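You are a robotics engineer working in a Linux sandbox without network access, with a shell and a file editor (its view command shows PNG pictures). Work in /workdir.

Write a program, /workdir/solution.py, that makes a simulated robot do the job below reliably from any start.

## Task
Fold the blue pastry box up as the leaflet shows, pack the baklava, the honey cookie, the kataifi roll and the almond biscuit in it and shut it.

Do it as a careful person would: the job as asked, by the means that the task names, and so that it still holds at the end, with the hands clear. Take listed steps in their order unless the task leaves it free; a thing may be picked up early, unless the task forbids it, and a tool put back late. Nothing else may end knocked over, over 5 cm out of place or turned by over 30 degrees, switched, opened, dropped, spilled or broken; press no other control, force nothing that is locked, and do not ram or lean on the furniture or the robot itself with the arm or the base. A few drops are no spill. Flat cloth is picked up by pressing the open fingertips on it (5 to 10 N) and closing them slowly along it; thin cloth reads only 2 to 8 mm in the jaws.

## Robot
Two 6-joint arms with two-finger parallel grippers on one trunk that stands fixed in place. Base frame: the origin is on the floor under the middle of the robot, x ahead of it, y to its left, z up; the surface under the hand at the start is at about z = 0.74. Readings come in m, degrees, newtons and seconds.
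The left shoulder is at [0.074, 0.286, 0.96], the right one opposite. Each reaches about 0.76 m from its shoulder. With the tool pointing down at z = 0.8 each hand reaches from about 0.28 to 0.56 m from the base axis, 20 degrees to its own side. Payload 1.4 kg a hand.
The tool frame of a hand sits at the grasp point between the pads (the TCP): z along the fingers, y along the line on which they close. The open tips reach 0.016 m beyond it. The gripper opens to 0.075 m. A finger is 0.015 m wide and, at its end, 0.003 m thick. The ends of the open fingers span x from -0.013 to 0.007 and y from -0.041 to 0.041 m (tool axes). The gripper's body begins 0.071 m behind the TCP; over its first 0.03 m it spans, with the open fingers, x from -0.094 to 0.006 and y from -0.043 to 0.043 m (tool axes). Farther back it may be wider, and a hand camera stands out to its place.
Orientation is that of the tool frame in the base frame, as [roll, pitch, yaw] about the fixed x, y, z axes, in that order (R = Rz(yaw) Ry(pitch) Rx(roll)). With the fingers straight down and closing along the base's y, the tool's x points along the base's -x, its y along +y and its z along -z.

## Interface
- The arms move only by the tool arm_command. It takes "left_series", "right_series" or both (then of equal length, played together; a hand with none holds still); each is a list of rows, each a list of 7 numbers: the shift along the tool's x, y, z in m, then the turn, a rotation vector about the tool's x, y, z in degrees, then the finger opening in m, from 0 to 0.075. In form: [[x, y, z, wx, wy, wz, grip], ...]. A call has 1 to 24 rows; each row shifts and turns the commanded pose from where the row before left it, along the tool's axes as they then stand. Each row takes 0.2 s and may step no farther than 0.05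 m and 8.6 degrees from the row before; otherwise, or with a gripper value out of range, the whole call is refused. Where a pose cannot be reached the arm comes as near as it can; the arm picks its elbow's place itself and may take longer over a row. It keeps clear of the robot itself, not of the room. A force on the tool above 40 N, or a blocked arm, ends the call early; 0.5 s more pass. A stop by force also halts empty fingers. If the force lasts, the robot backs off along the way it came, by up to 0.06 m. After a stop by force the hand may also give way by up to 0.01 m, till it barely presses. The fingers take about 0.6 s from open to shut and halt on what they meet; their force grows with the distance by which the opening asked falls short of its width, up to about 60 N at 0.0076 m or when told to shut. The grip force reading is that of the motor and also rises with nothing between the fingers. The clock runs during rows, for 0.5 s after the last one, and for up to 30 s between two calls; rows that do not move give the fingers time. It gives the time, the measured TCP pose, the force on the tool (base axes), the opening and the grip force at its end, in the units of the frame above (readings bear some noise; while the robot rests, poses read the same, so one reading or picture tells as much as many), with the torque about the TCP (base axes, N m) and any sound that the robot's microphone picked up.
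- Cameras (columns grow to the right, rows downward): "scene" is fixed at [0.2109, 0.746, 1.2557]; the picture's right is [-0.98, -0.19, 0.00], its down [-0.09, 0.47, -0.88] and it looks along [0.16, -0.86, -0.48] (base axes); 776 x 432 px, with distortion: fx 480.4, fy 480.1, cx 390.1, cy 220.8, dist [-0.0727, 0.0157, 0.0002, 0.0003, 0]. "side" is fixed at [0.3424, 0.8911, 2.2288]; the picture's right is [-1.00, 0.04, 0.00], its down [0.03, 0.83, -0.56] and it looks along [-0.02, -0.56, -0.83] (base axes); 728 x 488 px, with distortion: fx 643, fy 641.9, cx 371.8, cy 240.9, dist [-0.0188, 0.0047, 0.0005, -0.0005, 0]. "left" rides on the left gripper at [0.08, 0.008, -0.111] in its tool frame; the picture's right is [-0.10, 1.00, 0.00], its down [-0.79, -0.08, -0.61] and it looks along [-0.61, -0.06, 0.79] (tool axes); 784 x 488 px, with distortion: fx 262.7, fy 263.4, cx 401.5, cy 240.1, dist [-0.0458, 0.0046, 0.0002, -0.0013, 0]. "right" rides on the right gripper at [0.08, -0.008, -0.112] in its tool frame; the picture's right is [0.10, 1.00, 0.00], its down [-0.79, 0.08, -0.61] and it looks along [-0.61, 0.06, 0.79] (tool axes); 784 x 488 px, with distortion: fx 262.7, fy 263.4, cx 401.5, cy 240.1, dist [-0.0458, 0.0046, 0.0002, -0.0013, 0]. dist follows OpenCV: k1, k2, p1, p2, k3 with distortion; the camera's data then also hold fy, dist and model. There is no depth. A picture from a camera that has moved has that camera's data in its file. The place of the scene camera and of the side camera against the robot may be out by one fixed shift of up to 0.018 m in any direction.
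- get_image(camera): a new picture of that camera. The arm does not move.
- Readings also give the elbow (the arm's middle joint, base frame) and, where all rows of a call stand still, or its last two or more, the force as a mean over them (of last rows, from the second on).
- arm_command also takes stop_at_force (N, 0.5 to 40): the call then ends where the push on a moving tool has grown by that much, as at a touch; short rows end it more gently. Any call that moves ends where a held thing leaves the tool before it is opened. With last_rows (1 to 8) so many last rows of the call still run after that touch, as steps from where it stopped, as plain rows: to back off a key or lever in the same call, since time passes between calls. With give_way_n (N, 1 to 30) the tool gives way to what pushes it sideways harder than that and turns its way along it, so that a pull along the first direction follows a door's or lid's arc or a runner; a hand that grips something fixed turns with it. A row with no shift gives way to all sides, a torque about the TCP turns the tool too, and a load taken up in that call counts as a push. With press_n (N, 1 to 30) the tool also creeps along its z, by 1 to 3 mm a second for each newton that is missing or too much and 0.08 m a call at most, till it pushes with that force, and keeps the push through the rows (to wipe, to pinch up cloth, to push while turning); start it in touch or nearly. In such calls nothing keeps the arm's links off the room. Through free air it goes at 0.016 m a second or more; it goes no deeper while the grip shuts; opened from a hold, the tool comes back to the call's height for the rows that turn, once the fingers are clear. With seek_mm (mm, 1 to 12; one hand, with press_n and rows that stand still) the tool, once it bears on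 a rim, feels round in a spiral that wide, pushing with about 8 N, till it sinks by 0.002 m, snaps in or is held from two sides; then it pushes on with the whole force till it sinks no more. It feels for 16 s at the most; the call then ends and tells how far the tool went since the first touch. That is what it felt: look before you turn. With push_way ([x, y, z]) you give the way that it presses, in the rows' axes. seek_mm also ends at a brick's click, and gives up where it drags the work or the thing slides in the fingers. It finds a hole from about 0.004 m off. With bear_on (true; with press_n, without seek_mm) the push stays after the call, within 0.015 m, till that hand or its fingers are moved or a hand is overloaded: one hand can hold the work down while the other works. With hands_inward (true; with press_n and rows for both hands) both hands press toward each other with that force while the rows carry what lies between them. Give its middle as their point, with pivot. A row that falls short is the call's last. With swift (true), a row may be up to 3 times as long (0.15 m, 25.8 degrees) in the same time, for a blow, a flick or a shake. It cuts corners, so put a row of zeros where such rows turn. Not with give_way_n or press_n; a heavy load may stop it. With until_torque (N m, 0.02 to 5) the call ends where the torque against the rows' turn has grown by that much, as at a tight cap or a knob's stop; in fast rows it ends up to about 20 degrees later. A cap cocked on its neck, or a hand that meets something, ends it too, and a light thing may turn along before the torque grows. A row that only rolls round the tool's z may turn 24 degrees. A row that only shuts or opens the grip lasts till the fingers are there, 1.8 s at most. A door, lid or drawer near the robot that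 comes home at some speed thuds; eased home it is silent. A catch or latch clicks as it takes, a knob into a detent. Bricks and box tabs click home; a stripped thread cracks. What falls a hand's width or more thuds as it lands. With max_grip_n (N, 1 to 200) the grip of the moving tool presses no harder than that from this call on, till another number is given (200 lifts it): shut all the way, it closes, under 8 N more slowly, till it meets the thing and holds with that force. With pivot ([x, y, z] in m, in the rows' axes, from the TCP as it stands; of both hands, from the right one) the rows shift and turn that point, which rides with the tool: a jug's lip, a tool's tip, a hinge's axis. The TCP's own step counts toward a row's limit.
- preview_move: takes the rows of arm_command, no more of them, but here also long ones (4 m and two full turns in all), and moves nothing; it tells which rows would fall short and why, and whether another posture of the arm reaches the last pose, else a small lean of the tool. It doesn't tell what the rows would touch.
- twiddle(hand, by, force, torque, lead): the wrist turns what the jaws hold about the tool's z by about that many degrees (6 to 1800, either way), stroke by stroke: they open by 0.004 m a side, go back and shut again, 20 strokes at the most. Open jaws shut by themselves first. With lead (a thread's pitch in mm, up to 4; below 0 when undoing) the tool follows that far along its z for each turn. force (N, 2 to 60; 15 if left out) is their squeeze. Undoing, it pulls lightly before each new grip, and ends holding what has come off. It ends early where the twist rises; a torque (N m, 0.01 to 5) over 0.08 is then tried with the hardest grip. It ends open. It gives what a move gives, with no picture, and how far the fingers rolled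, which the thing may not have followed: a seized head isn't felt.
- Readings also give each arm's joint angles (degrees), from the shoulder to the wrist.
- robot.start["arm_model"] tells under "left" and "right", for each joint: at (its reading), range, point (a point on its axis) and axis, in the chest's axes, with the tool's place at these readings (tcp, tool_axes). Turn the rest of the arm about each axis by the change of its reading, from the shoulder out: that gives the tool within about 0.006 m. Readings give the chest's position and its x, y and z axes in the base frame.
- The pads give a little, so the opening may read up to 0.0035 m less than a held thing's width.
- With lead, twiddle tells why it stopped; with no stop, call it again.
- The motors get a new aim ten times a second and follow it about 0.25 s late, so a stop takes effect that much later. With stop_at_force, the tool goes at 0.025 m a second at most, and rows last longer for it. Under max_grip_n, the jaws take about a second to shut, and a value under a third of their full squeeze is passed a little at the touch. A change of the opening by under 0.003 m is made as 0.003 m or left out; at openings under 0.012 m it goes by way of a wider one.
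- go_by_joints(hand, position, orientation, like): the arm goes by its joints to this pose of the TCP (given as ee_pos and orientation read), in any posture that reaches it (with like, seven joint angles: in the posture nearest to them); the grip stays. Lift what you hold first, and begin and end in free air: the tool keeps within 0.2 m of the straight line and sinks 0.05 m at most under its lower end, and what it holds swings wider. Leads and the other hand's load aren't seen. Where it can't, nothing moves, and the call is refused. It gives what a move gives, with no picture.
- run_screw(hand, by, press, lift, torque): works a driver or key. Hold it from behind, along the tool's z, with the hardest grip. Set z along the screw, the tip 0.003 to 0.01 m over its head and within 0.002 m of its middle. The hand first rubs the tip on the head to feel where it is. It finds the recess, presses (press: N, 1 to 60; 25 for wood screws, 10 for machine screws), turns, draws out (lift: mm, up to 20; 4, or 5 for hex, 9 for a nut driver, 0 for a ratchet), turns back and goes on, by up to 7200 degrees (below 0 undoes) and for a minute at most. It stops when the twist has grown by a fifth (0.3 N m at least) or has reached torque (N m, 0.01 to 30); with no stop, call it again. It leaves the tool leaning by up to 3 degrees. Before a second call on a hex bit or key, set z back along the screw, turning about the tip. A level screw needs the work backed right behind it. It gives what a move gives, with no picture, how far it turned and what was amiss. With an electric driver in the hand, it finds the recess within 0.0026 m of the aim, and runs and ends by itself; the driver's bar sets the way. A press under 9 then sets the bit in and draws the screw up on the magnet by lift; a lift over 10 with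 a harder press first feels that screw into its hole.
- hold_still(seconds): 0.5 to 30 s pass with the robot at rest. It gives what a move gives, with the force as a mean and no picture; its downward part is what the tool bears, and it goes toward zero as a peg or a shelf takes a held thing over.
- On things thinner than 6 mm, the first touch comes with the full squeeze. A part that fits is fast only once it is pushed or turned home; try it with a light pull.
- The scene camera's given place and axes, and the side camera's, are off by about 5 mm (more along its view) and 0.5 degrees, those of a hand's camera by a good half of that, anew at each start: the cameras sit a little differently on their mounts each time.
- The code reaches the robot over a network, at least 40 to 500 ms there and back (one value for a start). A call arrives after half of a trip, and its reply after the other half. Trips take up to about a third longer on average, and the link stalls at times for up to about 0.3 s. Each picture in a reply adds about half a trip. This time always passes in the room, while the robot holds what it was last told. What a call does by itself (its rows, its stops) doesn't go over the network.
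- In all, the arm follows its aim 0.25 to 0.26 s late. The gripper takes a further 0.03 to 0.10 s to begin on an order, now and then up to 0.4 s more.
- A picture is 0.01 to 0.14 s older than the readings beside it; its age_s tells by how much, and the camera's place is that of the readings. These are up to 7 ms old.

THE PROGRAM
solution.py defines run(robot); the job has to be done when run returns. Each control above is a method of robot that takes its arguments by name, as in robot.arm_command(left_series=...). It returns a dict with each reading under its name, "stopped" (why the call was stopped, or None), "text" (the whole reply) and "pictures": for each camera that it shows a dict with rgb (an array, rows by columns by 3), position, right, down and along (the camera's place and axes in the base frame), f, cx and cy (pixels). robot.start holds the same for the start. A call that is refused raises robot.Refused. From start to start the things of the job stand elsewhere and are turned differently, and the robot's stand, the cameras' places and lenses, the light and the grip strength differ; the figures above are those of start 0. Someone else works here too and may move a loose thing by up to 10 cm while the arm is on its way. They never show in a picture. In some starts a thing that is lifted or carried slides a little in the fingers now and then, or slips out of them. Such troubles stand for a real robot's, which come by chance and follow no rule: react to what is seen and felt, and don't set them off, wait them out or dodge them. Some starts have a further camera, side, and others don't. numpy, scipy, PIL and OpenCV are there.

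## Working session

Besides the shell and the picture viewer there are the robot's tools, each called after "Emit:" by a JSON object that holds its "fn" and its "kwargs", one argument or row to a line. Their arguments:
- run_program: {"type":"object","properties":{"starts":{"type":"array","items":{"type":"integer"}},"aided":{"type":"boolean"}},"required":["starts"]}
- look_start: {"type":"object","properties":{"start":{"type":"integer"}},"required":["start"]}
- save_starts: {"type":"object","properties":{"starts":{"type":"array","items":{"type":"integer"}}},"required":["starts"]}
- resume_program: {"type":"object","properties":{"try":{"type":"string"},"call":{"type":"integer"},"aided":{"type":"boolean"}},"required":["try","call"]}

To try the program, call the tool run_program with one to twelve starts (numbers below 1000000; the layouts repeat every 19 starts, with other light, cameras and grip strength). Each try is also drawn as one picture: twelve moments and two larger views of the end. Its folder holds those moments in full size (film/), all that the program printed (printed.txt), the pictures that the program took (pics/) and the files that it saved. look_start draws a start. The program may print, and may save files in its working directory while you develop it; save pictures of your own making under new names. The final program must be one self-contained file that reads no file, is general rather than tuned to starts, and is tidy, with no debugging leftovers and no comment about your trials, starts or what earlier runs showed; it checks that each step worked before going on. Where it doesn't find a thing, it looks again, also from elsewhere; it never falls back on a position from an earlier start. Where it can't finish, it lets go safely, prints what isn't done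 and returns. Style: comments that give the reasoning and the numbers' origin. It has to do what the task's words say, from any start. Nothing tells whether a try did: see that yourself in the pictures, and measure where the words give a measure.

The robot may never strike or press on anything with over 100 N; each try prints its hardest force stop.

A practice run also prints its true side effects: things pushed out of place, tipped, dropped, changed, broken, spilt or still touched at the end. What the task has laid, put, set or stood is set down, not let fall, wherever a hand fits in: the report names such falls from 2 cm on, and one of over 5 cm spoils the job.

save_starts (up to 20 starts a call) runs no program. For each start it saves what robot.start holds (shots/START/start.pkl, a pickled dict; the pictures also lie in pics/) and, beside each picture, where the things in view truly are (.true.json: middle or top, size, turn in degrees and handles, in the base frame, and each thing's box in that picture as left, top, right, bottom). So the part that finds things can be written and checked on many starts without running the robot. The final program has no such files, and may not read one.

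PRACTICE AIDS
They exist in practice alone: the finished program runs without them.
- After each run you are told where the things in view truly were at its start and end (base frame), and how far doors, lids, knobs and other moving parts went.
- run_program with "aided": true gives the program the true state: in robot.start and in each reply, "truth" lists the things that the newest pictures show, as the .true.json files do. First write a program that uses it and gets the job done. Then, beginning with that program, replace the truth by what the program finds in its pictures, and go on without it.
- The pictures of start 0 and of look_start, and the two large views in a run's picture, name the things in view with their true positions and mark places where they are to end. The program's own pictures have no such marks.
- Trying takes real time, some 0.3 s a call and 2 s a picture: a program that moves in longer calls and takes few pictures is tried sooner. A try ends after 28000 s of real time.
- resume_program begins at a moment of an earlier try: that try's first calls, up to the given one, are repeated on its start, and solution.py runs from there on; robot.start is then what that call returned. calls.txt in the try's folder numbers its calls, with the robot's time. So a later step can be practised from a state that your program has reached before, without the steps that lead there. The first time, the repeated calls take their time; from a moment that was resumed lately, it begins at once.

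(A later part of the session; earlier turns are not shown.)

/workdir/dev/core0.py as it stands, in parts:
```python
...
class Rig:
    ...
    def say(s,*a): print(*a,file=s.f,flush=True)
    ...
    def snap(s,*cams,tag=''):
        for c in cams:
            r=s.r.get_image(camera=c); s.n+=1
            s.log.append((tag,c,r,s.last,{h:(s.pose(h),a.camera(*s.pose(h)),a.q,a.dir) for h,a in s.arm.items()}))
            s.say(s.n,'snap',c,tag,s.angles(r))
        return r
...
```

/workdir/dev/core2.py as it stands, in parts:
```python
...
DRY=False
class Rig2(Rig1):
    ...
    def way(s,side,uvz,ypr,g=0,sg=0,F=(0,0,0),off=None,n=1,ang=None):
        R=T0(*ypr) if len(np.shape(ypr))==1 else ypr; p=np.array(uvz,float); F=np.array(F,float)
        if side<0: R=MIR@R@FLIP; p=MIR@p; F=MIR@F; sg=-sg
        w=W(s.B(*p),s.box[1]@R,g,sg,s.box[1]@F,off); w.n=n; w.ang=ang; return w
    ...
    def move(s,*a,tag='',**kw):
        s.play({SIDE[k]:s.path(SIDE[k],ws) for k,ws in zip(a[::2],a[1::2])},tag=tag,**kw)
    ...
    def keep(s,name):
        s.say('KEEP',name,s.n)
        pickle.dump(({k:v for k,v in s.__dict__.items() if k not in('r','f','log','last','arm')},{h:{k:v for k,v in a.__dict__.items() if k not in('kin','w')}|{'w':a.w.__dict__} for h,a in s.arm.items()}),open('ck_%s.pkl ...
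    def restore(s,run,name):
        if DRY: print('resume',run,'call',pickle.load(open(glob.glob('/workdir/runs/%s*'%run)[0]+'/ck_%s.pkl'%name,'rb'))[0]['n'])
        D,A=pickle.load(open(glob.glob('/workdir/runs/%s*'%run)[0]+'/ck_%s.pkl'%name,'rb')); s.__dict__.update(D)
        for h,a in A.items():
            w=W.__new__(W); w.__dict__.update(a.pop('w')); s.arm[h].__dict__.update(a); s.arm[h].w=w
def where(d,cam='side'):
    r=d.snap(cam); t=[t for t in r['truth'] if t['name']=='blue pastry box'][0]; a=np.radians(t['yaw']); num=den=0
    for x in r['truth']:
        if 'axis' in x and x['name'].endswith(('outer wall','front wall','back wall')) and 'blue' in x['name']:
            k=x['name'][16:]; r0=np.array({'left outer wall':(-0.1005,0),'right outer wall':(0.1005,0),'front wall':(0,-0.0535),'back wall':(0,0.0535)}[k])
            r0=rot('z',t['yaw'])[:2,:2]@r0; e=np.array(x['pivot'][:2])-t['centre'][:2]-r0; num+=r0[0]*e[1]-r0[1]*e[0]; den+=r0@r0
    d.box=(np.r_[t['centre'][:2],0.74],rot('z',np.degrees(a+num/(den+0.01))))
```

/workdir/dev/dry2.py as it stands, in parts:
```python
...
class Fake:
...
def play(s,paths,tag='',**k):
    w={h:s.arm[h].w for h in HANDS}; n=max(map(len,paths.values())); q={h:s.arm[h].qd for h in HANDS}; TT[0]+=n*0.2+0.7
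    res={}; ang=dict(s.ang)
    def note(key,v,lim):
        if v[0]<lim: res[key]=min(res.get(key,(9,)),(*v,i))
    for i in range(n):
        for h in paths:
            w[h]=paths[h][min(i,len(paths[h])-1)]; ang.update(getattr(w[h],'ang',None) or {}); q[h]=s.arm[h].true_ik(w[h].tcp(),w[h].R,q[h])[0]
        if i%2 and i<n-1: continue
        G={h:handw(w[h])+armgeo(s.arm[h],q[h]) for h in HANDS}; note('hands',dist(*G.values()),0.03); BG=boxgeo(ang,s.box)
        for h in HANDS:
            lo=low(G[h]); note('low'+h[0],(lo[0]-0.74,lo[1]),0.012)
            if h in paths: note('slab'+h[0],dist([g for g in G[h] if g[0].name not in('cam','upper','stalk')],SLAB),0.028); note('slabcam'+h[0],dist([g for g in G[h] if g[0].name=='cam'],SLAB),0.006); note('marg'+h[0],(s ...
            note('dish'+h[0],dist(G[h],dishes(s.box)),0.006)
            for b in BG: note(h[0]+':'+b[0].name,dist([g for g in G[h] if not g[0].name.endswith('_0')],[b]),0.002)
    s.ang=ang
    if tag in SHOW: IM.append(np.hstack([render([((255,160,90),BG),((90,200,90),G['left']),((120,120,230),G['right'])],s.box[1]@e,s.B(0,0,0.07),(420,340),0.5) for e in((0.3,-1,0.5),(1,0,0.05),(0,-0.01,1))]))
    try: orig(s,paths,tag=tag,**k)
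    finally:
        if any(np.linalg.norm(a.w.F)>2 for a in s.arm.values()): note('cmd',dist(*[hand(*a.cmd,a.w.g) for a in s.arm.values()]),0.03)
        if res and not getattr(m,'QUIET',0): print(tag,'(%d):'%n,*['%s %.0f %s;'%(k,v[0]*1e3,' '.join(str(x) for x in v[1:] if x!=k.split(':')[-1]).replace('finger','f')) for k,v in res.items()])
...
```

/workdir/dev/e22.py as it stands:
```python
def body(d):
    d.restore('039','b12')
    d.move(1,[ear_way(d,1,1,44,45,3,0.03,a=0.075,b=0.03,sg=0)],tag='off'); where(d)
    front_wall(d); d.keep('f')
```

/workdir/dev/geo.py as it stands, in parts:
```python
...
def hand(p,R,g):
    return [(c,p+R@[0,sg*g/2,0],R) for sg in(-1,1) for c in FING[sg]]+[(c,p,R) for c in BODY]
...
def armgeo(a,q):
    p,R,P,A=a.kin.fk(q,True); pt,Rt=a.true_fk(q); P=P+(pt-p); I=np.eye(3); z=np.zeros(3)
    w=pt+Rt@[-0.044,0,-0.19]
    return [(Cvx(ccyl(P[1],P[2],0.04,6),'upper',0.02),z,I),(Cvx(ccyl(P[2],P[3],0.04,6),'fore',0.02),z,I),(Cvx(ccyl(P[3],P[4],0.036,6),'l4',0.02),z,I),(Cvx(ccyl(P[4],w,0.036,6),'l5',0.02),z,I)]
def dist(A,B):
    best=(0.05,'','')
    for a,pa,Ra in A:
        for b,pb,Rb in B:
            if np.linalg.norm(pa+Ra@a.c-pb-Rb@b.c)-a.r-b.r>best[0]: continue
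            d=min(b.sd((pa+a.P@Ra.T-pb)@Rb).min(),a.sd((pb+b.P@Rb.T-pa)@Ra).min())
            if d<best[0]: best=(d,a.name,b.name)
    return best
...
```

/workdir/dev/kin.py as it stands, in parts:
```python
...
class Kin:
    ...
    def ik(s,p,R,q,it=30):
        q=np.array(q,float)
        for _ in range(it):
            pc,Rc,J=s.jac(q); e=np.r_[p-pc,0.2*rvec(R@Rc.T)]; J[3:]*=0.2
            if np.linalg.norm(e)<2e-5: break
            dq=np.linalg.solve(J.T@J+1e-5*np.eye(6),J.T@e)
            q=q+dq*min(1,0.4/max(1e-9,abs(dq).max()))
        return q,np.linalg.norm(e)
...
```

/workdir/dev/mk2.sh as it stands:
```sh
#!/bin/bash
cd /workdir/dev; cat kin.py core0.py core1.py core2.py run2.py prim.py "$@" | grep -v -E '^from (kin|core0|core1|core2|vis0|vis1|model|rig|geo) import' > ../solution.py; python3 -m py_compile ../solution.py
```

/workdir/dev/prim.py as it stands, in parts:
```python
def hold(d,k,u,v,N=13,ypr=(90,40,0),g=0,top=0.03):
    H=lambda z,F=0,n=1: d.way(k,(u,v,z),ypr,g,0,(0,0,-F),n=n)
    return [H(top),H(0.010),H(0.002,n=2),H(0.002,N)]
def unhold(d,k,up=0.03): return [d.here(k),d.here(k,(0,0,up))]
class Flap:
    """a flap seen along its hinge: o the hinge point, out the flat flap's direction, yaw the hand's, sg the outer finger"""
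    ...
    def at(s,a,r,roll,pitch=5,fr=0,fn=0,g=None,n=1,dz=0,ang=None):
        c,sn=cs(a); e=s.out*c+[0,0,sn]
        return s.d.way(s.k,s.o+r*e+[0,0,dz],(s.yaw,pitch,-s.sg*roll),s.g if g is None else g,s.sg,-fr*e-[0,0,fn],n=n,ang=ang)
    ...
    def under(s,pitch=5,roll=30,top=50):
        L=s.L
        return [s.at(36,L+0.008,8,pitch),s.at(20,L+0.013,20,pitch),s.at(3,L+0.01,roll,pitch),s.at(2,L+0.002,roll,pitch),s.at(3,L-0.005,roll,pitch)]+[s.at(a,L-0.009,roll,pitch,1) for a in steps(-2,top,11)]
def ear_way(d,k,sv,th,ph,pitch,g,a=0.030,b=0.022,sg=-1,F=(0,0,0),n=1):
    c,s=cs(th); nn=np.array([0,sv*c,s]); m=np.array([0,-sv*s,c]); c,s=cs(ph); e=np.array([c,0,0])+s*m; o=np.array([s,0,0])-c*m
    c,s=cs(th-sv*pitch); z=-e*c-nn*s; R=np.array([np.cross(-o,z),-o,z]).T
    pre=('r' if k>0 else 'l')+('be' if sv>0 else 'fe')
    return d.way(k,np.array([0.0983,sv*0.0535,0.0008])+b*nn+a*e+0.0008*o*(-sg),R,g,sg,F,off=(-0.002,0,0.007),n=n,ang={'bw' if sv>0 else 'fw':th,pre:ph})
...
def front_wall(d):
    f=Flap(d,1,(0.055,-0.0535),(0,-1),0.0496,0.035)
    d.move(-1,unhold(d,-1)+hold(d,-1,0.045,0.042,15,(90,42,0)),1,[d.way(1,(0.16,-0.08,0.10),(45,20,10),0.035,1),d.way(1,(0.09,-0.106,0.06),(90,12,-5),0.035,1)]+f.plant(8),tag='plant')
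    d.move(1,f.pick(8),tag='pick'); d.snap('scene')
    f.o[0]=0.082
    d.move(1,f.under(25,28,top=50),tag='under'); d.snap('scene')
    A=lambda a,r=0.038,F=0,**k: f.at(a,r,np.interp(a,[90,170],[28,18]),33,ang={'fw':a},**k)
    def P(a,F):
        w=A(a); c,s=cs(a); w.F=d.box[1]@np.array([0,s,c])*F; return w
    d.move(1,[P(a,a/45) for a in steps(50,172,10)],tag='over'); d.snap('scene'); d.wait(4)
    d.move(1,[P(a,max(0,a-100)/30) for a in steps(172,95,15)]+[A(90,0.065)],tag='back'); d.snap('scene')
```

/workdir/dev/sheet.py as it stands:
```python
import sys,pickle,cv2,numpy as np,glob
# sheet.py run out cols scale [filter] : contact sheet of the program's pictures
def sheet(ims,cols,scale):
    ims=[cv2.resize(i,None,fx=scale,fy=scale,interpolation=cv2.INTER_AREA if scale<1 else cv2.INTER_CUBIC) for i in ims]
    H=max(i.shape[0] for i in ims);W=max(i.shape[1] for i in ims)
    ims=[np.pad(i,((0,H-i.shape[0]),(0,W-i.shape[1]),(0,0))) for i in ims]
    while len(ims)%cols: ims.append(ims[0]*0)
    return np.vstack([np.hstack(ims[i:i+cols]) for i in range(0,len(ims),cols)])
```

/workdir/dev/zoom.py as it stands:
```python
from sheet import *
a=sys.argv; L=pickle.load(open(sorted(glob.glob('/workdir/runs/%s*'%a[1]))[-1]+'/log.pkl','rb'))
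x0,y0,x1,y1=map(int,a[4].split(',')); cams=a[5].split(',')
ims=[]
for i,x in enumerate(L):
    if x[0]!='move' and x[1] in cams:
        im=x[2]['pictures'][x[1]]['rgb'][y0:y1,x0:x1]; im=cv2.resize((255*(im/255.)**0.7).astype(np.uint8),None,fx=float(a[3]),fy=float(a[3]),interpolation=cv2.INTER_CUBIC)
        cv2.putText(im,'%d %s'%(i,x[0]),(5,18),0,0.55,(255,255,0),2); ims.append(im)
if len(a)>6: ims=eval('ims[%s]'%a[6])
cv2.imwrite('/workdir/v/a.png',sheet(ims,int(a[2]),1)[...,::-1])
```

Emit:
{"fn": "resume_program", "kwargs": {
  "try": "039_start18",
  "call": 20,
  "aided": true
}}

```text
start 18: the program ran to its end; ended at 62 s after 12 calls; force stops 0; side effects: sweet box is still touched; picture: runs/040_start18/film.png
truly, at the start (base frame, m): blue pastry box middle [0.408, -0.043, 0.741], turned -97.0 degrees; baklava middle [0.404, 0.317, 0.759], turned -5.0 degrees; blue pastry box inside top [0.412, -0.043, 0.742], turned -97.0 degrees; honey cookie middle [0.416, 0.392, 0.759], turned -12.0 degrees; kataifi roll middle [0.54, -0.393, 0.759], turned -2.0 degrees; almond biscuit middle [0.536, -0.318, 0.759], turned 5.0 degrees; blue pastry box right front ear middle [0.316, -0.153, 0.741], turned to -0.0 degrees (shut 90.0, open 0.0); blue pastry box right outer wall middle [0.392, -0.168, 0.741], turned to 0.0 degrees (shut 90.0, open 0.0); blue pastry box front wall middle [0.331, -0.033, 0.741], turned to 0.0 degrees (shut 90.0, open 0.0); blue pastry box right wall top middle [0.388, -0.195, 0.741], turned to 0.0 degrees (shut 90.0, open 0.0); blue pastry box left front ear middle [0.348, 0.088, 0.741], turned to -0.0 degrees (shut 90.0, open 0.0); blue pastry box right inner wall middle [0.385, -0.221, 0.741], turned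 to 0.0 degrees (shut 90.0, open 0.0); blue pastry box right back ear middle [0.469, -0.173, 0.741], turned to 0.0 degrees (shut 90.0, open 0.0); blue pastry box left outer wall middle [0.424, 0.082, 0.741], turned to 0.0 degrees (shut 90.0, open 0.0); blue pastry box left wall top middle [0.428, 0.109, 0.741], turned to 0.0 degrees (shut 90.0, open 0.0); blue pastry box back wall middle [0.486, -0.053, 0.741], turned to -0.0 degrees (shut 90.0, open 0.0)
truly, at the end (base frame, m): blue pastry box middle [0.414, -0.047, 0.741], turned -94.0 degrees; baklava middle [0.404, 0.317, 0.759], turned -5.0 degrees; blue pastry box inside top [0.418, -0.047, 0.742], turned -94.0 degrees; honey cookie middle [0.416, 0.392, 0.759], turned -12.0 degrees; kataifi roll middle [0.54, -0.393, 0.759], turned -2.0 degrees; almond biscuit middle [0.536, -0.318, 0.759], turned 5.0 degrees; blue pastry box back wall middle [0.487, -0.052, 0.757], turned to 39.5 degrees (shut 90.0, open 0.0); blue pastry box left back ear middle [0.494, 0.07, 0.756], turned to 0.0 degrees (shut 90.0, open 0.0); blue pastry box left outer wall middle [0.423, 0.079, 0.741], turned to 0.2 degrees (shut 90.0, open 0.0); blue pastry box right front ear middle [0.329, -0.163, 0.741], turned to 0.0 degrees (shut 90.0, open 0.0); blue pastry box left wall top middle [0.425, 0.106, 0.741], turned to -0.0 degrees (shut 90.0, open 0.0); blue pastry box right outer wall middle [0.406, -0.172, 0.741], turned to 0.3 degrees (shut 90.0, open 0.0); blue pastry box lid middle [0.547, -0.056, 0.805], turned to -1.1 degrees (shut 90.0, open 0.0); blue pastry box left lid wing middle [0.556, 0.055, 0.807], turned to 0.1 degrees (shut 90.0, open 0.0); blue pastry box front wall middle [0.336, -0.041, 0.741], turned to 0.1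 degrees (shut 90.0, open 0.0); blue pastry box right wall top middle [0.404, -0.2, 0.741], turned to -0.0 degrees (shut 90.0, open 0.0)
truly, parts that move: blue pastry box right front ear turns from 90 (shut) to 0 (open) degrees: -0 at the start, -0 to -0 on the way, 0 at the end; blue pastry box right outer wall turns from 90 (shut) to 0 (open) degrees: 0 at the start, 0 to 0.3 on the way, 0.3 at the end; blue pastry box front wall turns from 90 (shut) to 0 (open) degrees: 0 at the start, 0 to 0.1 on the way, 0.1 at the end; blue pastry box right wall top turns from 90 (shut) to 0 (open) degrees: 0 at the start, 0 to 0 on the way, -0 at the end; blue pastry box left front ear turns from 90 (shut) to 0 (open) degrees: -0 at the start, -0 to 0.3 on the way, 0.3 at the end; blue pastry box right inner wall turns from 90 (shut) to 0 (open) degrees: 0 at the start, 0 to 0 on the way, -0 at the end; blue pastry box right back ear turns from 90 (shut) to 0 (open) degrees: 0 at the start, 0 to 60.4 on the way, 33.8 at the end; blue pastry box left outer wall turns from 90 (shut) to 0 (open) degrees: 0 at the start, 0 to 0.3 on the way, 0.2 at the end
```

```bash
cd /workdir/dev; cat ../runs/040*/log.txt | cut -c1-150
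```

```text
21 off r [151  38  59] e [ 0  0 -1] F [ 0  4 -1] w29  rbe=34 bw=41
22 snap side   rbe=34 bw=41
23 plant l [-48  38  -2] e [-3 -4 -4] F [-2 -1 19] w0  bw=41
23 plant r [  57 -107   -2] e [ 2 -1 -2] F [-1  1  3] w36  bw=41
24 pick r [ 53 -86  29] e [-2  5 -1] F [ 0  0 -2] w36  box(0.414 -0.047 0.741 y-94 t0) bw=40
25 snap scene   bw=40
26 under r [ 84 -78  31] e [ 2  2 -1] F [ 0 -1 -2] w36  bw=40
27 snap scene   bw=40
28 over r [ 92 -24   0] e [10 -8 -6] F [ 3 -3  9] w36  bw=40 rbe=34
29 snap scene   bw=40 rbe=34
31 back r [ 84 -52  63] e [ 2  1 -3] F [ 2  0 -1] w36  bw=40
32 snap scene   bw=40
KEEP f 32
```

```bash
cd /workdir/dev; python3 - <<'E'
s=open('prim.py').read()
s=s.replace("hold(d,-1,0.045,0.042,15,(90,42,0))","hold(d,-1,-0.005,0.046,15,(90,42,6))").replace("(0.055,-0.0535),(0,-1)","(0.028,-0.0535),(0,-1)").replace("d.way(1,(0.09,-0.106,0.06),(90,12,-5)","d.way(1,(0.07,-0.11,0.05),(90,12,-5)")
s=s.replace("""    d.move(1,f.under(25,28,top=50),tag='under')""","""    w=f.under(25,28,top=50); d.move(-1,unhold(d,-1,0.015)+hold(d,-1,0.05,0.025,13,top=0.015),1,w[:3],tag='hold')
    d.move(1,w[3:],tag='under')""")
open('prim.py','w').write(s)
E
./mk2.sh e22.py; python3 dry2.py
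```

```text
resume 039 call 20
plant (16): l:lbe -2 cam 10;
pick (12): l:lbe -2 cam 0;
hold (14): l:lbe -2 cam 0;
over (13): r:fw 1 f1_1 0;
dry run over, 23 s
```

```bash
cd /workdir/dev; sed -i 's/(90,42,6)/(90,36,2)/' prim.py; ./mk2.sh e22.py; python3 dry2.py
```

```text
resume 039 call 20
plant (16): hands 27 body f-1_3 6;
pick (12): hands 20 fore l4 11; cmd 25 body f-1_0 11;
over (13): r:fw 1 f1_1 0;
dry run over, 23 s
```

Emit:
{"fn": "resume_program", "kwargs": {
  "try": "039_start18",
  "call": 20,
  "aided": true
}}

```text
start 18: the program ran to its end; ended at 47 s after 4 calls; force stops 0; side effects: sweet box is still touched; sweet box front is still touched; picture: runs/041_start18/film.png
truly, at the start (base frame, m): blue pastry box middle [0.408, -0.043, 0.741], turned -97.0 degrees; baklava middle [0.404, 0.317, 0.759], turned -5.0 degrees; blue pastry box inside top [0.412, -0.043, 0.742], turned -97.0 degrees; honey cookie middle [0.416, 0.392, 0.759], turned -12.0 degrees; kataifi roll middle [0.54, -0.393, 0.759], turned -2.0 degrees; almond biscuit middle [0.536, -0.318, 0.759], turned 5.0 degrees; blue pastry box right front ear middle [0.316, -0.153, 0.741], turned to -0.0 degrees (shut 90.0, open 0.0); blue pastry box right outer wall middle [0.392, -0.168, 0.741], turned to 0.0 degrees (shut 90.0, open 0.0); blue pastry box front wall middle [0.331, -0.033, 0.741], turned to 0.0 degrees (shut 90.0, open 0.0); blue pastry box right wall top middle [0.388, -0.195, 0.741], turned to 0.0 degrees (shut 90.0, open 0.0); blue pastry box left front ear middle [0.348, 0.088, 0.741], turned to -0.0 degrees (shut 90.0, open 0.0); blue pastry box right inner wall middle [0.385, -0.221, 0.741], turned to 0.0 degrees (shut 90.0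, open 0.0); blue pastry box right back ear middle [0.469, -0.173, 0.741], turned to 0.0 degrees (shut 90.0, open 0.0); blue pastry box left outer wall middle [0.424, 0.082, 0.741], turned to 0.0 degrees (shut 90.0, open 0.0); blue pastry box left wall top middle [0.428, 0.109, 0.741], turned to 0.0 degrees (shut 90.0, open 0.0); blue pastry box back wall middle [0.486, -0.053, 0.741], turned to -0.0 degrees (shut 90.0, open 0.0)
truly, at the end (base frame, m): blue pastry box middle [0.408, -0.044, 0.741], turned -98.0 degrees; baklava middle [0.404, 0.317, 0.759], turned -5.0 degrees; blue pastry box inside top [0.412, -0.045, 0.742], turned -98.0 degrees; honey cookie middle [0.416, 0.392, 0.759], turned -12.0 degrees; kataifi roll middle [0.54, -0.393, 0.759], turned -2.0 degrees; almond biscuit middle [0.536, -0.318, 0.759], turned 5.0 degrees; blue pastry box back wall middle [0.48, -0.054, 0.757], turned to 41.1 degrees (shut 90.0, open 0.0); blue pastry box front wall middle [0.33, -0.034, 0.741], turned to 0.0 degrees (shut 90.0, open 0.0); blue pastry box right front ear middle [0.315, -0.154, 0.741], turned to 0.0 degrees (shut 90.0, open 0.0); blue pastry box lid middle [0.538, -0.062, 0.807], turned to -1.2 degrees (shut 90.0, open 0.0); blue pastry box left back ear middle [0.495, 0.067, 0.756], turned to 0.1 degrees (shut 90.0, open 0.0); blue pastry box right back ear middle [0.454, -0.169, 0.766], turned to 34.3 degrees (shut 90.0, open 0.0); blue pastry box left outer wall middle [0.425, 0.081, 0.741], turned to 0.3 degrees (shut 90.0, open 0.0); blue pastry box right outer wall middle [0.391, -0.169, 0.741], turned to 0.0 degrees (shut 90.0, open 0.0); blue pastry box left lid wing middle [0.554, 0.048, 0.809], turned to 0.1 degrees (shut 90.0, open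 0.0); blue pastry box left front ear middle [0.348, 0.087, 0.741], turned to 0.3 degrees (shut 90.0, open 0.0)
truly, parts that move: blue pastry box right front ear turns from 90 (shut) to 0 (open) degrees: -0 at the start, -0 to -0 on the way, 0 at the end; blue pastry box right outer wall turns from 90 (shut) to 0 (open) degrees: 0 at the start, 0 to 0 on the way, 0 at the end; blue pastry box front wall turns from 90 (shut) to 0 (open) degrees: 0 at the start, 0 to 0 on the way, 0 at the end; blue pastry box right wall top turns from 90 (shut) to 0 (open) degrees: 0 at the start, 0 to 0 on the way, -0 at the end; blue pastry box left front ear turns from 90 (shut) to 0 (open) degrees: -0 at the start, -0 to 0.3 on the way, 0.3 at the end; blue pastry box right inner wall turns from 90 (shut) to 0 (open) degrees: 0 at the start, 0 to 0 on the way, -0 at the end; blue pastry box right back ear turns from 90 (shut) to 0 (open) degrees: 0 at the start, 0 to 54 on the way, 34.3 at the end; blue pastry box left outer wall turns from 90 (shut) to 0 (open) degrees: 0 at the start, 0 to 0.3 on the way, 0.3 at the end
stopped pick
```

```bash
cd /workdir/dev; cat ../runs/041*/log.txt | cut -c1-250
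```

```text
21 off r [151  38  59] e [ 0  0 -1] F [ 0  4 -1] w29  rbe=34 bw=41
22 snap side   rbe=34 bw=41
23 plant l [ 0 44 -2] e [-5 -2 -4] F [-2  1 20] w0  bw=41 rbe=34
23 plant r [  30 -108   -2] e [ 2 -1 -2] F [0 0 4] w36  bw=41 rbe=34
STOP None ['right hand out of reach, approached as far as the arm can: row 4 (row 4: the arm would meet the other arm; short by 0.013 m and 2.0 degrees)']
```

```bash
cd /workdir/dev; sed -i 's/hold(d,-1,-0.005,0.046,15,(90,36,2))/hold(d,-1,0.028,0.044,19,(90,38,0))/; s/(0.028,-0.0535),(0,-1)/(0.032,-0.0535),(0,-1)/' prim.py
sed -i "s/d.move(1,f.pick(8),tag='pick')/d.move(1,f.pick(8,5.5,4.5),-1,[d.here(-1,F=(0,-3,-19),n=4)],tag='pick')/" prim.py
python3 - <<'E'
s=open('dry2.py').read()
s=s.replace("note('cmd',dist(*[hand(*a.cmd,a.w.g) for a in s.arm.values()]),0.03)","note('cmd',dist(*[hand(*a.cmd,a.w.g)+armgeo(a,a.kin.ik(*a.cmd,a.qd)[0]) for a in s.arm.values()]),0.035)")
open('dry2.py','w').write(s)
E
./mk2.sh e22.py; python3 dry2.py
```

```text
resume 039 call 20
plant (16): cmd 24 body f-1_4 15;
pick (11): hands 26 body f-1_3 10; cmd 14 l4 f-1_3 10;
over (13): r:fw 1 f1_1 0;
dry run over, 23 s
```

```bash
cd /workdir/dev; sed -i 's/hold(d,-1,0.028,0.044,19,(90,38,0))/hold(d,-1,0.036,0.044,15,(90,40,0))/; s/F=(0,-3,-19)/F=(0,-3,-15)/; s/(0.032,-0.0535),(0,-1)/(0.028,-0.0535),(0,-1)/' prim.py; ./mk2.sh e22.py; python3 dry2.py
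```

```text
resume 039 call 20
plant (16): cmd 26 body body 15;
pick (11): hands 25 body f-1_3 10; cmd 15 fore f-1_3 10;
over (13): r:fw 1 f1_1 0;
dry run over, 23 s
```

Emit:
{"fn": "resume_program", "kwargs": {
  "try": "039_start18",
  "call": 20,
  "aided": true
}}

```text
start 18: the program ran to its end; ended at 64 s after 13 calls; force stops 0; side effects: sweet box is still touched; picture: runs/042_start18/film.png
truly, at the start (base frame, m): blue pastry box middle [0.408, -0.043, 0.741], turned -97.0 degrees; baklava middle [0.404, 0.317, 0.759], turned -5.0 degrees; blue pastry box inside top [0.412, -0.043, 0.742], turned -97.0 degrees; honey cookie middle [0.416, 0.392, 0.759], turned -12.0 degrees; kataifi roll middle [0.54, -0.393, 0.759], turned -2.0 degrees; almond biscuit middle [0.536, -0.318, 0.759], turned 5.0 degrees; blue pastry box right front ear middle [0.316, -0.153, 0.741], turned to -0.0 degrees (shut 90.0, open 0.0); blue pastry box right outer wall middle [0.392, -0.168, 0.741], turned to 0.0 degrees (shut 90.0, open 0.0); blue pastry box front wall middle [0.331, -0.033, 0.741], turned to 0.0 degrees (shut 90.0, open 0.0); blue pastry box right wall top middle [0.388, -0.195, 0.741], turned to 0.0 degrees (shut 90.0, open 0.0); blue pastry box left front ear middle [0.348, 0.088, 0.741], turned to -0.0 degrees (shut 90.0, open 0.0); blue pastry box right inner wall middle [0.385, -0.221, 0.741], turned to 0.0 degrees (shut 90.0, open 0.0); blue pastry box right back ear middle [0.469, -0.173, 0.741], turned to 0.0 degrees (shut 90.0, open 0.0); blue pastry box left outer wall middle [0.424, 0.082, 0.741], turned to 0.0 degrees (shut 90.0, open 0.0); blue pastry box left wall top middle [0.428, 0.109, 0.741], turned to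 0.0 degrees (shut 90.0, open 0.0); blue pastry box back wall middle [0.486, -0.053, 0.741], turned to -0.0 degrees (shut 90.0, open 0.0)
truly, at the end (base frame, m): blue pastry box middle [0.408, -0.044, 0.741], turned -98.0 degrees; baklava middle [0.404, 0.317, 0.759], turned -5.0 degrees; blue pastry box inside top [0.412, -0.045, 0.742], turned -98.0 degrees; honey cookie middle [0.416, 0.392, 0.759], turned -12.0 degrees; kataifi roll middle [0.54, -0.393, 0.759], turned -2.0 degrees; almond biscuit middle [0.536, -0.318, 0.759], turned 5.0 degrees; blue pastry box back wall middle [0.48, -0.054, 0.757], turned to 41.0 degrees (shut 90.0, open 0.0); blue pastry box left outer wall middle [0.425, 0.081, 0.741], turned to 0.3 degrees (shut 90.0, open 0.0); blue pastry box left back ear middle [0.495, 0.067, 0.756], turned to 0.0 degrees (shut 90.0, open 0.0); blue pastry box right front ear middle [0.316, -0.155, 0.741], turned to 0.0 degrees (shut 90.0, open 0.0); blue pastry box left wall top middle [0.428, 0.108, 0.741], turned to -0.0 degrees (shut 90.0, open 0.0); blue pastry box right outer wall middle [0.391, -0.169, 0.741], turned to 0.1 degrees (shut 90.0, open 0.0); blue pastry box front wall middle [0.331, -0.034, 0.741], turned to 0.5 degrees (shut 90.0, open 0.0); blue pastry box right wall top middle [0.388, -0.196, 0.741], turned to -0.0 degrees (shut 90.0, open 0.0); blue pastry box left front ear middle [0.348, 0.086, 0.741], turned to 0.3 degrees (shut 90.0, open 0.0); blue pastry box left inner wall middle [0.432, 0.134, 0.741], turned to -0.0 degrees (shut 90.0, open 0.0)
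truly, parts that move: blue pastry box right front ear turns from 90 (shut) to 0 (open) degrees: -0 at the start, -0 to -0 on the way, 0 at the end; blue pastry box right outer wall turns from 90 (shut) to 0 (open) degrees: 0 at the start, 0 to 0.1 on the way, 0.1 at the end; blue pastry box front wall turns from 90 (shut) to 0 (open) degrees: 0 at the start, 0 to 0.5 on the way, 0.5 at the end; blue pastry box right wall top turns from 90 (shut) to 0 (open) degrees: 0 at the start, 0 to 0 on the way, -0 at the end; blue pastry box left front ear turns from 90 (shut) to 0 (open) degrees: -0 at the start, -0 to 0.3 on the way, 0.3 at the end; blue pastry box right inner wall turns from 90 (shut) to 0 (open) degrees: 0 at the start, 0 to 0 on the way, -0 at the end; blue pastry box right back ear turns from 90 (shut) to 0 (open) degrees: 0 at the start, 0 to 54 on the way, 34.2 at the end; blue pastry box left outer wall turns from 90 (shut) to 0 (open) degrees: 0 at the start, 0 to 0.3 on the way, 0.3 at the end
```

```bash
cd /workdir/dev; cat ../runs/042*/log.txt | cut -c1-250
```

```text
21 off r [151  38  59] e [ 0  0 -1] F [ 0  4 -1] w29  rbe=34 bw=41
22 snap side   rbe=34 bw=41
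23 plant l [-37  39  -2] e [-1 -5 -4] F [-2  0 20] w0  bw=41
23 plant r [  29 -108   -2] e [ 1 -2 -2] F [0 1 5] w36  bw=41
24 pick r [ 27 -87  28] e [-1  4 -1] F [ 0  0 -2] w36  bw=41
24 pick l [-38  36  -2] e [-2 -8 -4] F [-1  1 18] w0  bw=41
25 snap scene   bw=41
26 hold l [-50  21  -2] e [ 0 -4 -4] F [ 0 -2 16] w0  bw=41
26 hold r [  81 -113    2] e [-1  0 -2] F [0 1 1] w36  bw=41
27 under r [ 81 -80  31] e [-1 -1 -1] F [-1 -1 -1] w36  bw=41
28 snap scene   bw=41
29 over r [ 91 -25   1] e [ 9 -9 -5] F [ 2 -4  6] w36  bw=41 rbe=34
30 snap scene   bw=41 rbe=34
32 back r [ 83 -54  66] e [1 0 0] F [ 0  0 -2] w36  bw=41
33 snap scene   bw=41
KEEP f 33
```

```bash
cd /workdir/dev; cat > e23.py <<'E'
def body(d):
    d.restore('039','b12')
    d.move(1,[ear_way(d,1,1,44,45,3,0.03,a=0.075,b=0.03,sg=0)],tag='off'); where(d)
    f=Flap(d,1,(0.028,-0.0535),(0,-1),0.0496,0.035)
    d.move(-1,unhold(d,-1)+hold(d,-1,0.036,0.044,15),1,[d.way(1,(0.16,-0.08,0.10),(45,20,10),0.035,1),d.way(1,(0.07,-0.11,0.05),(90,12,-5),0.035,1)],tag='hold'); d.keep('h')
    for pitch,roll,push,bite,dn in((8,5,6,5,3),(8,2,7.5,7,4),(0,5,7,6,4),(15,8,7,6,4)):
        P=lambda a,r,fr=0,fn=0,n=1,dz=0: f.at(a,r,roll,pitch,fr,fn,n=n,dz=dz-0.0008)
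        d.say('---',pitch,roll,push,bite,dn); L=f.L
        d.move(1,[P(0,L+0.004,dz=0.02),P(0,L+0.004,dz=0.007),P(0,L+0.004,n=2),P(0,L+0.004,0,4)],tag='plant')
        d.move(1,[P(0,L-0.002,push,dn,4)],tag='push'); d.snap('right')
        d.move(1,[P(0,L-0.002,bite,1.5),P(0,L-0.002,bite)],tag='ease')
        d.move(1,[P(6,L-0.002,bite),P(12,L-0.002,bite)],tag='lift'); d.snap('right')
        d.move(1,[P(20,L+0.004,0)],tag='off')
E
./mk2.sh e23.py; python3 dry2.py | cut -c1-100
```

```text
resume 039 call 20
hold (14): cmd 22 fore f-1_3 13;
plant (6): cmd 27 body body 5;
push (4): cmd 9 body f-1_3 3;
ease (2): cmd 10 body f-1_3 1;
lift (2): cmd 17 f-1_3 f-1_1 1;
off (2): cmd 34 body body 1;
plant (5): cmd 23 body body 4;
push (4): hands 28 body f-1_3 3; cmd 6 body f-1_3 3;
ease (2): hands 28 body f-1_3 0; cmd 6 f-1_3 f-1_1 1;
lift (2): hands 27 body f-1_3 1; cmd 6 f-1_3 f-1_0 1;
off (2): hands 29 body f-1_3 0; cmd 30 body body 1;
plant (6): cmd 23 body body 5;
push (4): cmd -1 body f-1_3 3;
ease (2): cmd 3 body f-1_2 1;
lift (2): cmd 12 body f-1_2 1;
off (2): cmd 27 body f-1_4 1;
plant (6): cmd 33 body body 5;
push (4): cmd 15 f-1_3 f-1_2 3;
ease (2): cmd 15 f-1_3 f-1_1 1;
lift (2): cmd 16 f-1_3 f-1_0 1;
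off (2): cmd 23 fore f-1_3 1;
dry run over, 31 s
```

Emit:
{"fn": "resume_program", "kwargs": {
  "try": "039_start18",
  "call": 20,
  "aided": true
}}

```text
start 18: the program ran to its end; ended at 71 s after 31 calls; force stops 0; side effects: sweet box is still touched; picture: runs/043_start18/film.png
truly, at the start (base frame, m): blue pastry box middle [0.408, -0.043, 0.741], turned -97.0 degrees; baklava middle [0.404, 0.317, 0.759], turned -5.0 degrees; blue pastry box inside top [0.412, -0.043, 0.742], turned -97.0 degrees; honey cookie middle [0.416, 0.392, 0.759], turned -12.0 degrees; kataifi roll middle [0.54, -0.393, 0.759], turned -2.0 degrees; almond biscuit middle [0.536, -0.318, 0.759], turned 5.0 degrees; blue pastry box right front ear middle [0.316, -0.153, 0.741], turned to -0.0 degrees (shut 90.0, open 0.0); blue pastry box right outer wall middle [0.392, -0.168, 0.741], turned to 0.0 degrees (shut 90.0, open 0.0); blue pastry box front wall middle [0.331, -0.033, 0.741], turned to 0.0 degrees (shut 90.0, open 0.0); blue pastry box right wall top middle [0.388, -0.195, 0.741], turned to 0.0 degrees (shut 90.0, open 0.0); blue pastry box left front ear middle [0.348, 0.088, 0.741], turned to -0.0 degrees (shut 90.0, open 0.0); blue pastry box right inner wall middle [0.385, -0.221, 0.741], turned to 0.0 degrees (shut 90.0, open 0.0); blue pastry box right back ear middle [0.469, -0.173, 0.741], turned to 0.0 degrees (shut 90.0, open 0.0); blue pastry box left outer wall middle [0.424, 0.082, 0.741], turned to 0.0 degrees (shut 90.0, open 0.0); blue pastry box left wall top middle [0.428, 0.109, 0.741], turned to 0.0 degrees (shut 90.0, open 0.0); blue pastry box back wall middle [0.486, -0.053, 0.741], turned to -0.0 degrees (shut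 90.0, open 0.0)
truly, at the end (base frame, m): blue pastry box middle [0.422, -0.05, 0.741], turned -91.0 degrees; baklava middle [0.404, 0.317, 0.759], turned -5.0 degrees; blue pastry box inside top [0.426, -0.05, 0.742], turned -91.0 degrees; honey cookie middle [0.416, 0.392, 0.759], turned -12.0 degrees; kataifi roll middle [0.54, -0.393, 0.759], turned -2.0 degrees; almond biscuit middle [0.536, -0.318, 0.759], turned 5.0 degrees; blue pastry box front wall middle [0.343, -0.049, 0.741], turned to 1.0 degrees (shut 90.0, open 0.0); blue pastry box back wall middle [0.495, -0.05, 0.757], turned to 38.8 degrees (shut 90.0, open 0.0); blue pastry box left back ear middle [0.494, 0.071, 0.756], turned to 0.0 degrees (shut 90.0, open 0.0); blue pastry box left outer wall middle [0.423, 0.076, 0.741], turned to 0.4 degrees (shut 90.0, open 0.0); blue pastry box lid middle [0.555, -0.051, 0.804], turned to -1.0 degrees (shut 90.0, open 0.0); blue pastry box left wall top middle [0.423, 0.104, 0.741], turned to -0.0 degrees (shut 90.0, open 0.0); blue pastry box right front ear middle [0.343, -0.171, 0.741], turned to 0.0 degrees (shut 90.0, open 0.0); blue pastry box left lid wing middle [0.558, 0.06, 0.806], turned to 0.1 degrees (shut 90.0, open 0.0); blue pastry box left front ear middle [0.346, 0.073, 0.742], turned to 0.3 degrees (shut 90.0, open 0.0); blue pastry box left inner wall middle [0.423, 0.13, 0.742], turned to -0.0 degrees (shut 90.0, open 0.0)
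truly, parts that move: blue pastry box right front ear turns from 90 (shut) to 0 (open) degrees: -0 at the start, -0 to -0 on the way, 0 at the end; blue pastry box right outer wall turns from 90 (shut) to 0 (open) degrees: 0 at the start, 0 to 0.3 on the way, 0.3 at the end; blue pastry box front wall turns from 90 (shut) to 0 (open) degrees: 0 at the start, 0 to 1 on the way, 1 at the end; blue pastry box right wall top turns from 90 (shut) to 0 (open) degrees: 0 at the start, 0 to 0 on the way, -0 at the end; blue pastry box left front ear turns from 90 (shut) to 0 (open) degrees: -0 at the start, -0 to 0.3 on the way, 0.3 at the end; blue pastry box right inner wall turns from 90 (shut) to 0 (open) degrees: 0 at the start, 0 to 0 on the way, -0 at the end; blue pastry box right back ear turns from 90 (shut) to 0 (open) degrees: 0 at the start, 0 to 54 on the way, 34.3 at the end; blue pastry box left outer wall turns from 90 (shut) to 0 (open) degrees: 0 at the start, 0 to 0.5 on the way, 0.4 at the end
```

```bash
cd /workdir/dev; cat ../runs/043*/log.txt | grep -v snap | sed 's/bw=41//; s/rbe=34//' | cut -c1-250; python3 zoom.py 043 4 1.6 300,110,500,270 right
```

```text
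21 off r [152  36  59] e [ 1 -2 -1] F [ 0  5 -1] w29   
23 hold l [-38  38  -2] e [-2 -6 -4] F [-2  0 20] w0  
23 hold r [  70 -111   49] e [ 0 -1 -1] F [ 2 -1 -1] w36  
KEEP h 23
--- 8 5 6 5 3
24 plant r [  29 -108   -2] e [ 1 -1 -2] F [-1  1  6] w36  
25 push r [  29 -100   -1] e [ 1  1 -1] F [ 0 -6  4] w36  
27 ease r [  29 -100   -1] e [ 1  1 -1] F [ 1 -6  0] w36  
28 lift r [ 19 -72  16] e [-9 28  6] F [ 1 -1 -1] w36  box(0.410 -0.045 0.741 y-97 t0) bw=40
30 off r [  30 -101   19] e [2 3 0] F [-2  3 -1] w36  bw=40
--- 8 2 7.5 7 4
31 plant r [  27 -110   -2] e [-1 -2 -2] F [-1  0  5] w36  bw=40
32 push r [ 28 -86  -1] e [ 0 15 -1] F [-1 -5  4] w36  box(0.420 -0.049 0.741 y-92 t0) bw=39
34 ease r [ 27 -85  -1] e [-1 16 -1] F [ 2 -6  0] w36  bw=39
35 lift r [ 16 -55  17] e [-12  45   8] F [0 0 0] w36  box(0.421 -0.049 0.741 y-91 t0) bw=39
37 off r [  30 -102   18] e [2 1 0] F [-1  1 -1] w36  bw=39
--- 0 5 7 6 4
38 plant r [  27 -108   -2] e [-1 -1 -2] F [0 0 6] w36  bw=39
39 push r [ 23 -84  -1] e [-5 17 -1] F [ 3 -6  3] w36  box(0.421 -0.050 0.741 y-91 t0) bw=39
41 ease r [ 23 -84  -1] e [-5 17 -1] F [ 1 -5  0] w36  box(0.422 -0.050 0.741 y-91 t0) bw=39
42 lift r [ 19 -67  14] e [-9 33  4] F [ 0  0 -1] w36  bw=39
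44 off r [  31 -102   19] e [3 1 1] F [-3  2 -1] w36  bw=39
--- 15 8 7 6 4
45 plant r [  29 -111   -2] e [ 1 -4 -2] F [0 1 8] w36  bw=39
46 push r [ 22 -62   8] e [-6 39  8] F [1 0 1] w36  bw=39
48 ease r [ 18 -59  10] e [-10  42  10] F [-1  0  0] w36  bw=39
49 lift r [ 17 -59  20] e [-11  41  10] F [-1  1 -3] w36  bw=39
51 off r [  30 -101   19] e [2 2 0] F [-1  2 -1] w36  bw=39
```

View /workdir/v/a.png

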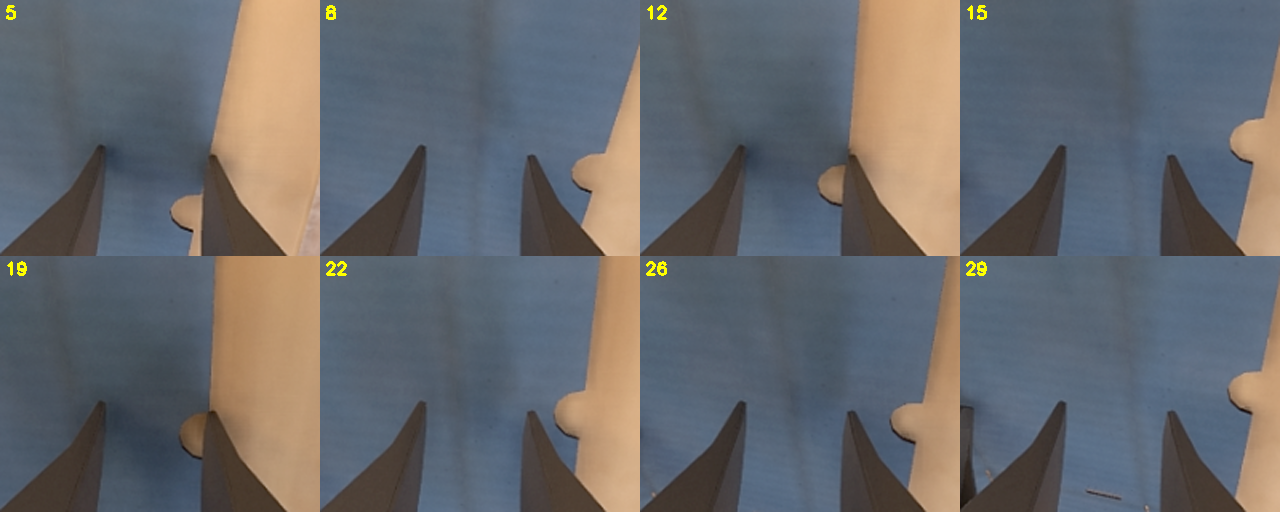

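```bash
cd /workdir/dev; cat > e23.py <<'E'
def body(d):
    d.restore('043','h')
    for g,pitch,roll,push,bite,dn,a1 in((0.035,5,4,4.5,3,2.5,12),(0.035,5,4,4,1.5,2.5,10),(0,3,0,4.5,3,2.5,12),(0,3,-4,4.5,3,2.5,12),(0.06,3,2.5,4.5,3.5,2.5,25),(0.035,5,4,4.5,3,2.5,2)):
        where(d); f=Flap(d,1,(0.028,-0.0535),(0,-1),0.0496+(0.003 if g==0 else 0),g)
        P=lambda a,r,fr=0,fn=0,n=1,dz=0: f.at(a,r,roll,pitch,fr,fn,n=n,dz=dz-0.0008)
        d.say('---',g,pitch,roll,push,bite,dn,a1); L=f.L
        d.move(1,[P(0,L+0.003,dz=0.02),P(0,L+0.003,dz=0.007),P(0,L+0.003,n=2),P(0,L+0.003,0,3)],tag='plant')
        d.move(1,[P(0,L-0.002,push,dn,4)],tag='push')
        d.move(1,[P(0,L-0.002,bite,1),P(a1,L-0.002,bite),P(a1*1.3+3,L-0.002,bite)],tag='lift')
        d.move(1,[P(20,L+0.008,0)],tag='off')
        if not DRY and d.truth['blue pastry box front wall']['now']>4: break
E
./mk2.sh e23.py; python3 dry2.py | cut -c1-100 | head -3
```

```text
resume 043 call 23
plant (6): cmd 24 body body 5;
push (4): cmd 5 body f-1_3 3;
```

Emit:
{"fn": "resume_program", "kwargs": {
  "try": "043_start18",
  "call": 23,
  "aided": true
}}

```text
start 18: the program ran to its end; ended at 76 s after 30 calls; force stops 0; side effects: sweet box is still touched; picture: runs/044_start18/film.png
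truly, at the start (base frame, m): blue pastry box middle [0.408, -0.043, 0.741], turned -97.0 degrees; baklava middle [0.404, 0.317, 0.759], turned -5.0 degrees; blue pastry box inside top [0.412, -0.043, 0.742], turned -97.0 degrees; honey cookie middle [0.416, 0.392, 0.759], turned -12.0 degrees; kataifi roll middle [0.54, -0.393, 0.759], turned -2.0 degrees; almond biscuit middle [0.536, -0.318, 0.759], turned 5.0 degrees; blue pastry box right front ear middle [0.316, -0.153, 0.741], turned to -0.0 degrees (shut 90.0, open 0.0); blue pastry box right outer wall middle [0.392, -0.168, 0.741], turned to 0.0 degrees (shut 90.0, open 0.0); blue pastry box front wall middle [0.331, -0.033, 0.741], turned to 0.0 degrees (shut 90.0, open 0.0); blue pastry box right wall top middle [0.388, -0.195, 0.741], turned to 0.0 degrees (shut 90.0, open 0.0); blue pastry box left front ear middle [0.348, 0.088, 0.741], turned to -0.0 degrees (shut 90.0, open 0.0); blue pastry box right inner wall middle [0.385, -0.221, 0.741], turned to 0.0 degrees (shut 90.0, open 0.0); blue pastry box right back ear middle [0.469, -0.173, 0.741], turned to 0.0 degrees (shut 90.0, open 0.0); blue pastry box left outer wall middle [0.424, 0.082, 0.741], turned to 0.0 degrees (shut 90.0, open 0.0); blue pastry box left wall top middle [0.428, 0.109, 0.741], turned to 0.0 degrees (shut 90.0, open 0.0); blue pastry box back wall middle [0.486, -0.053, 0.741], turned to -0.0 degrees (shut 90.0, open 0.0)
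truly, at the end (base frame, m): blue pastry box middle [0.409, -0.045, 0.741], turned -97.0 degrees; baklava middle [0.404, 0.317, 0.759], turned -5.0 degrees; blue pastry box inside top [0.413, -0.045, 0.742], turned -97.0 degrees; honey cookie middle [0.416, 0.392, 0.759], turned -12.0 degrees; kataifi roll middle [0.54, -0.393, 0.759], turned -2.0 degrees; almond biscuit middle [0.536, -0.318, 0.759], turned 5.0 degrees; blue pastry box front wall middle [0.331, -0.035, 0.741], turned to -0.0 degrees (shut 90.0, open 0.0); blue pastry box back wall middle [0.481, -0.054, 0.757], turned to 38.7 degrees (shut 90.0, open 0.0); blue pastry box left back ear middle [0.496, 0.066, 0.756], turned to 0.0 degrees (shut 90.0, open 0.0); blue pastry box left outer wall middle [0.425, 0.08, 0.741], turned to 0.1 degrees (shut 90.0, open 0.0); blue pastry box right front ear middle [0.317, -0.155, 0.741], turned to 0.0 degrees (shut 90.0, open 0.0); blue pastry box lid middle [0.541, -0.062, 0.805], turned to -0.4 degrees (shut 90.0, open 0.0); blue pastry box left wall top middle [0.429, 0.107, 0.741], turned to -0.0 degrees (shut 90.0, open 0.0); blue pastry box left lid wing middle [0.557, 0.048, 0.806], turned to 0.1 degrees (shut 90.0, open 0.0); blue pastry box right outer wall middle [0.392, -0.17, 0.741], turned to 0.0 degrees (shut 90.0, open 0.0); blue pastry box left front ear middle [0.348, 0.086, 0.741], turned to 0.2 degrees (shut 90.0, open 0.0)
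truly, parts that move: blue pastry box right front ear turns from 90 (shut) to 0 (open) degrees: -0 at the start, -0 to -0 on the way, 0 at the end; blue pastry box right outer wall turns from 90 (shut) to 0 (open) degrees: 0 at the start, 0 to 0 on the way, 0 at the end; blue pastry box front wall turns from 90 (shut) to 0 (open) degrees: 0 at the start, 0 to 8.7 on the way, -0 at the end; blue pastry box right wall top turns from 90 (shut) to 0 (open) degrees: 0 at the start, 0 to 0 on the way, -0 at the end; blue pastry box left front ear turns from 90 (shut) to 0 (open) degrees: -0 at the start, -0 to 0.3 on the way, 0.2 at the end; blue pastry box right inner wall turns from 90 (shut) to 0 (open) degrees: 0 at the start, 0 to 0 on the way, -0 at the end; blue pastry box right back ear turns from 90 (shut) to 0 (open) degrees: 0 at the start, 0 to 54 on the way, 34.3 at the end; blue pastry box left outer wall turns from 90 (shut) to 0 (open) degrees: 0 at the start, 0 to 0.3 on the way, 0.1 at the end
```

```bash
cd /workdir/dev; cat ../runs/044*/log.txt | grep -v snap | sed 's/bw=41//; s/rbe=34//' | cut -c1-250
```

```text
--- 0.035 5 4 4.5 3 2.5 12
25 plant r [  30 -108   -2] e [ 2 -2 -2] F [2 0 5] w36  
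26 push r [  29 -101   -1] e [ 1  1 -1] F [ 3 -7  3] w36  
27 lift r [ 27 -90  14] e [-1  9 -2] F [ 1 -1 -1] w36  
28 off r [  29 -104   20] e [1 3 1] F [-2  3 -1] w36  
--- 0.035 5 4 4 1.5 2.5 10
30 plant r [  28 -107   -2] e [ 0 -1 -2] F [1 0 7] w36  
31 push r [  28 -101   -1] e [ 0  0 -1] F [ 4 -6  3] w36  
32 lift r [  29 -101    8] e [ 1 -1 -5] F [-1  0 -2] w36  box(0.408 -0.044 0.742 y-98 t1) fw=9 
33 off r [  28 -107   20] e [0 1 1] F [-2  2 -1] w36  box(0.408 -0.044 0.741 y-98 t0) bw=39
--- 0 3 0 4.5 3 2.5 12
35 plant r [  28 -112   -2] e [ 0 -3 -2] F [ 1 -1  4] w0  bw=39
36 push r [  28 -103   -2] e [ 0  1 -2] F [ 0 -5  1] w0  bw=39
37 lift r [ 23 -86  17] e [-5 15  1] F [ 2 -1 -1] w0  bw=39
38 off r [  29 -108   22] e [1 2 1] F [0 0 0] w0  bw=39
--- 0 3 -4 4.5 3 2.5 12
40 plant r [  27 -112   -2] e [-1 -3 -2] F [-1  0  6] w0  bw=39
41 push r [  26 -103   -1] e [-2  1 -1] F [ 2 -7  2] w0  bw=39
42 lift r [ 24 -87  16] e [-4 14  0] F [ 0  0 -1] w0  box(0.408 -0.045 0.741 y-98 t0) bw=39
43 off r [  28 -108   21] e [0 2 0] F [ 0  1 -1] w0  bw=39
--- 0.06 3 2.5 4.5 3.5 2.5 25
45 plant r [  27 -108   -1] e [-1 -2 -1] F [-1  0  5] w60  bw=39
46 push r [  28 -100   -1] e [ 0  1 -1] F [-2 -5  3] w61  box(0.409 -0.045 0.741 y-98 t0) bw=39
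47 lift r [ 23 -77  25] e [-5 15 -3] F [ 0 -1 -1] w60  box(0.409 -0.045 0.741 y-97 t0) bw=39
48 off r [  29 -104   19] e [1 4 0] F [-3  3 -1] w60  bw=39
--- 0.035 5 4 4.5 3 2.5 2
50 plant r [  29 -107   -2] e [ 1 -1 -2] F [-1  1  6] w36  bw=39
51 push r [  29 -100   -1] e [ 1  1 -1] F [ 2 -8  4] w36  fw=2 bw=39
52 lift r [  29 -101    1] e [ 1  0 -4] F [-1 -4 -3] w36  fw=4 bw=39
53 off r [  29 -105   22] e [1 3 2] F [-3  3 -1] w36  bw=39
```

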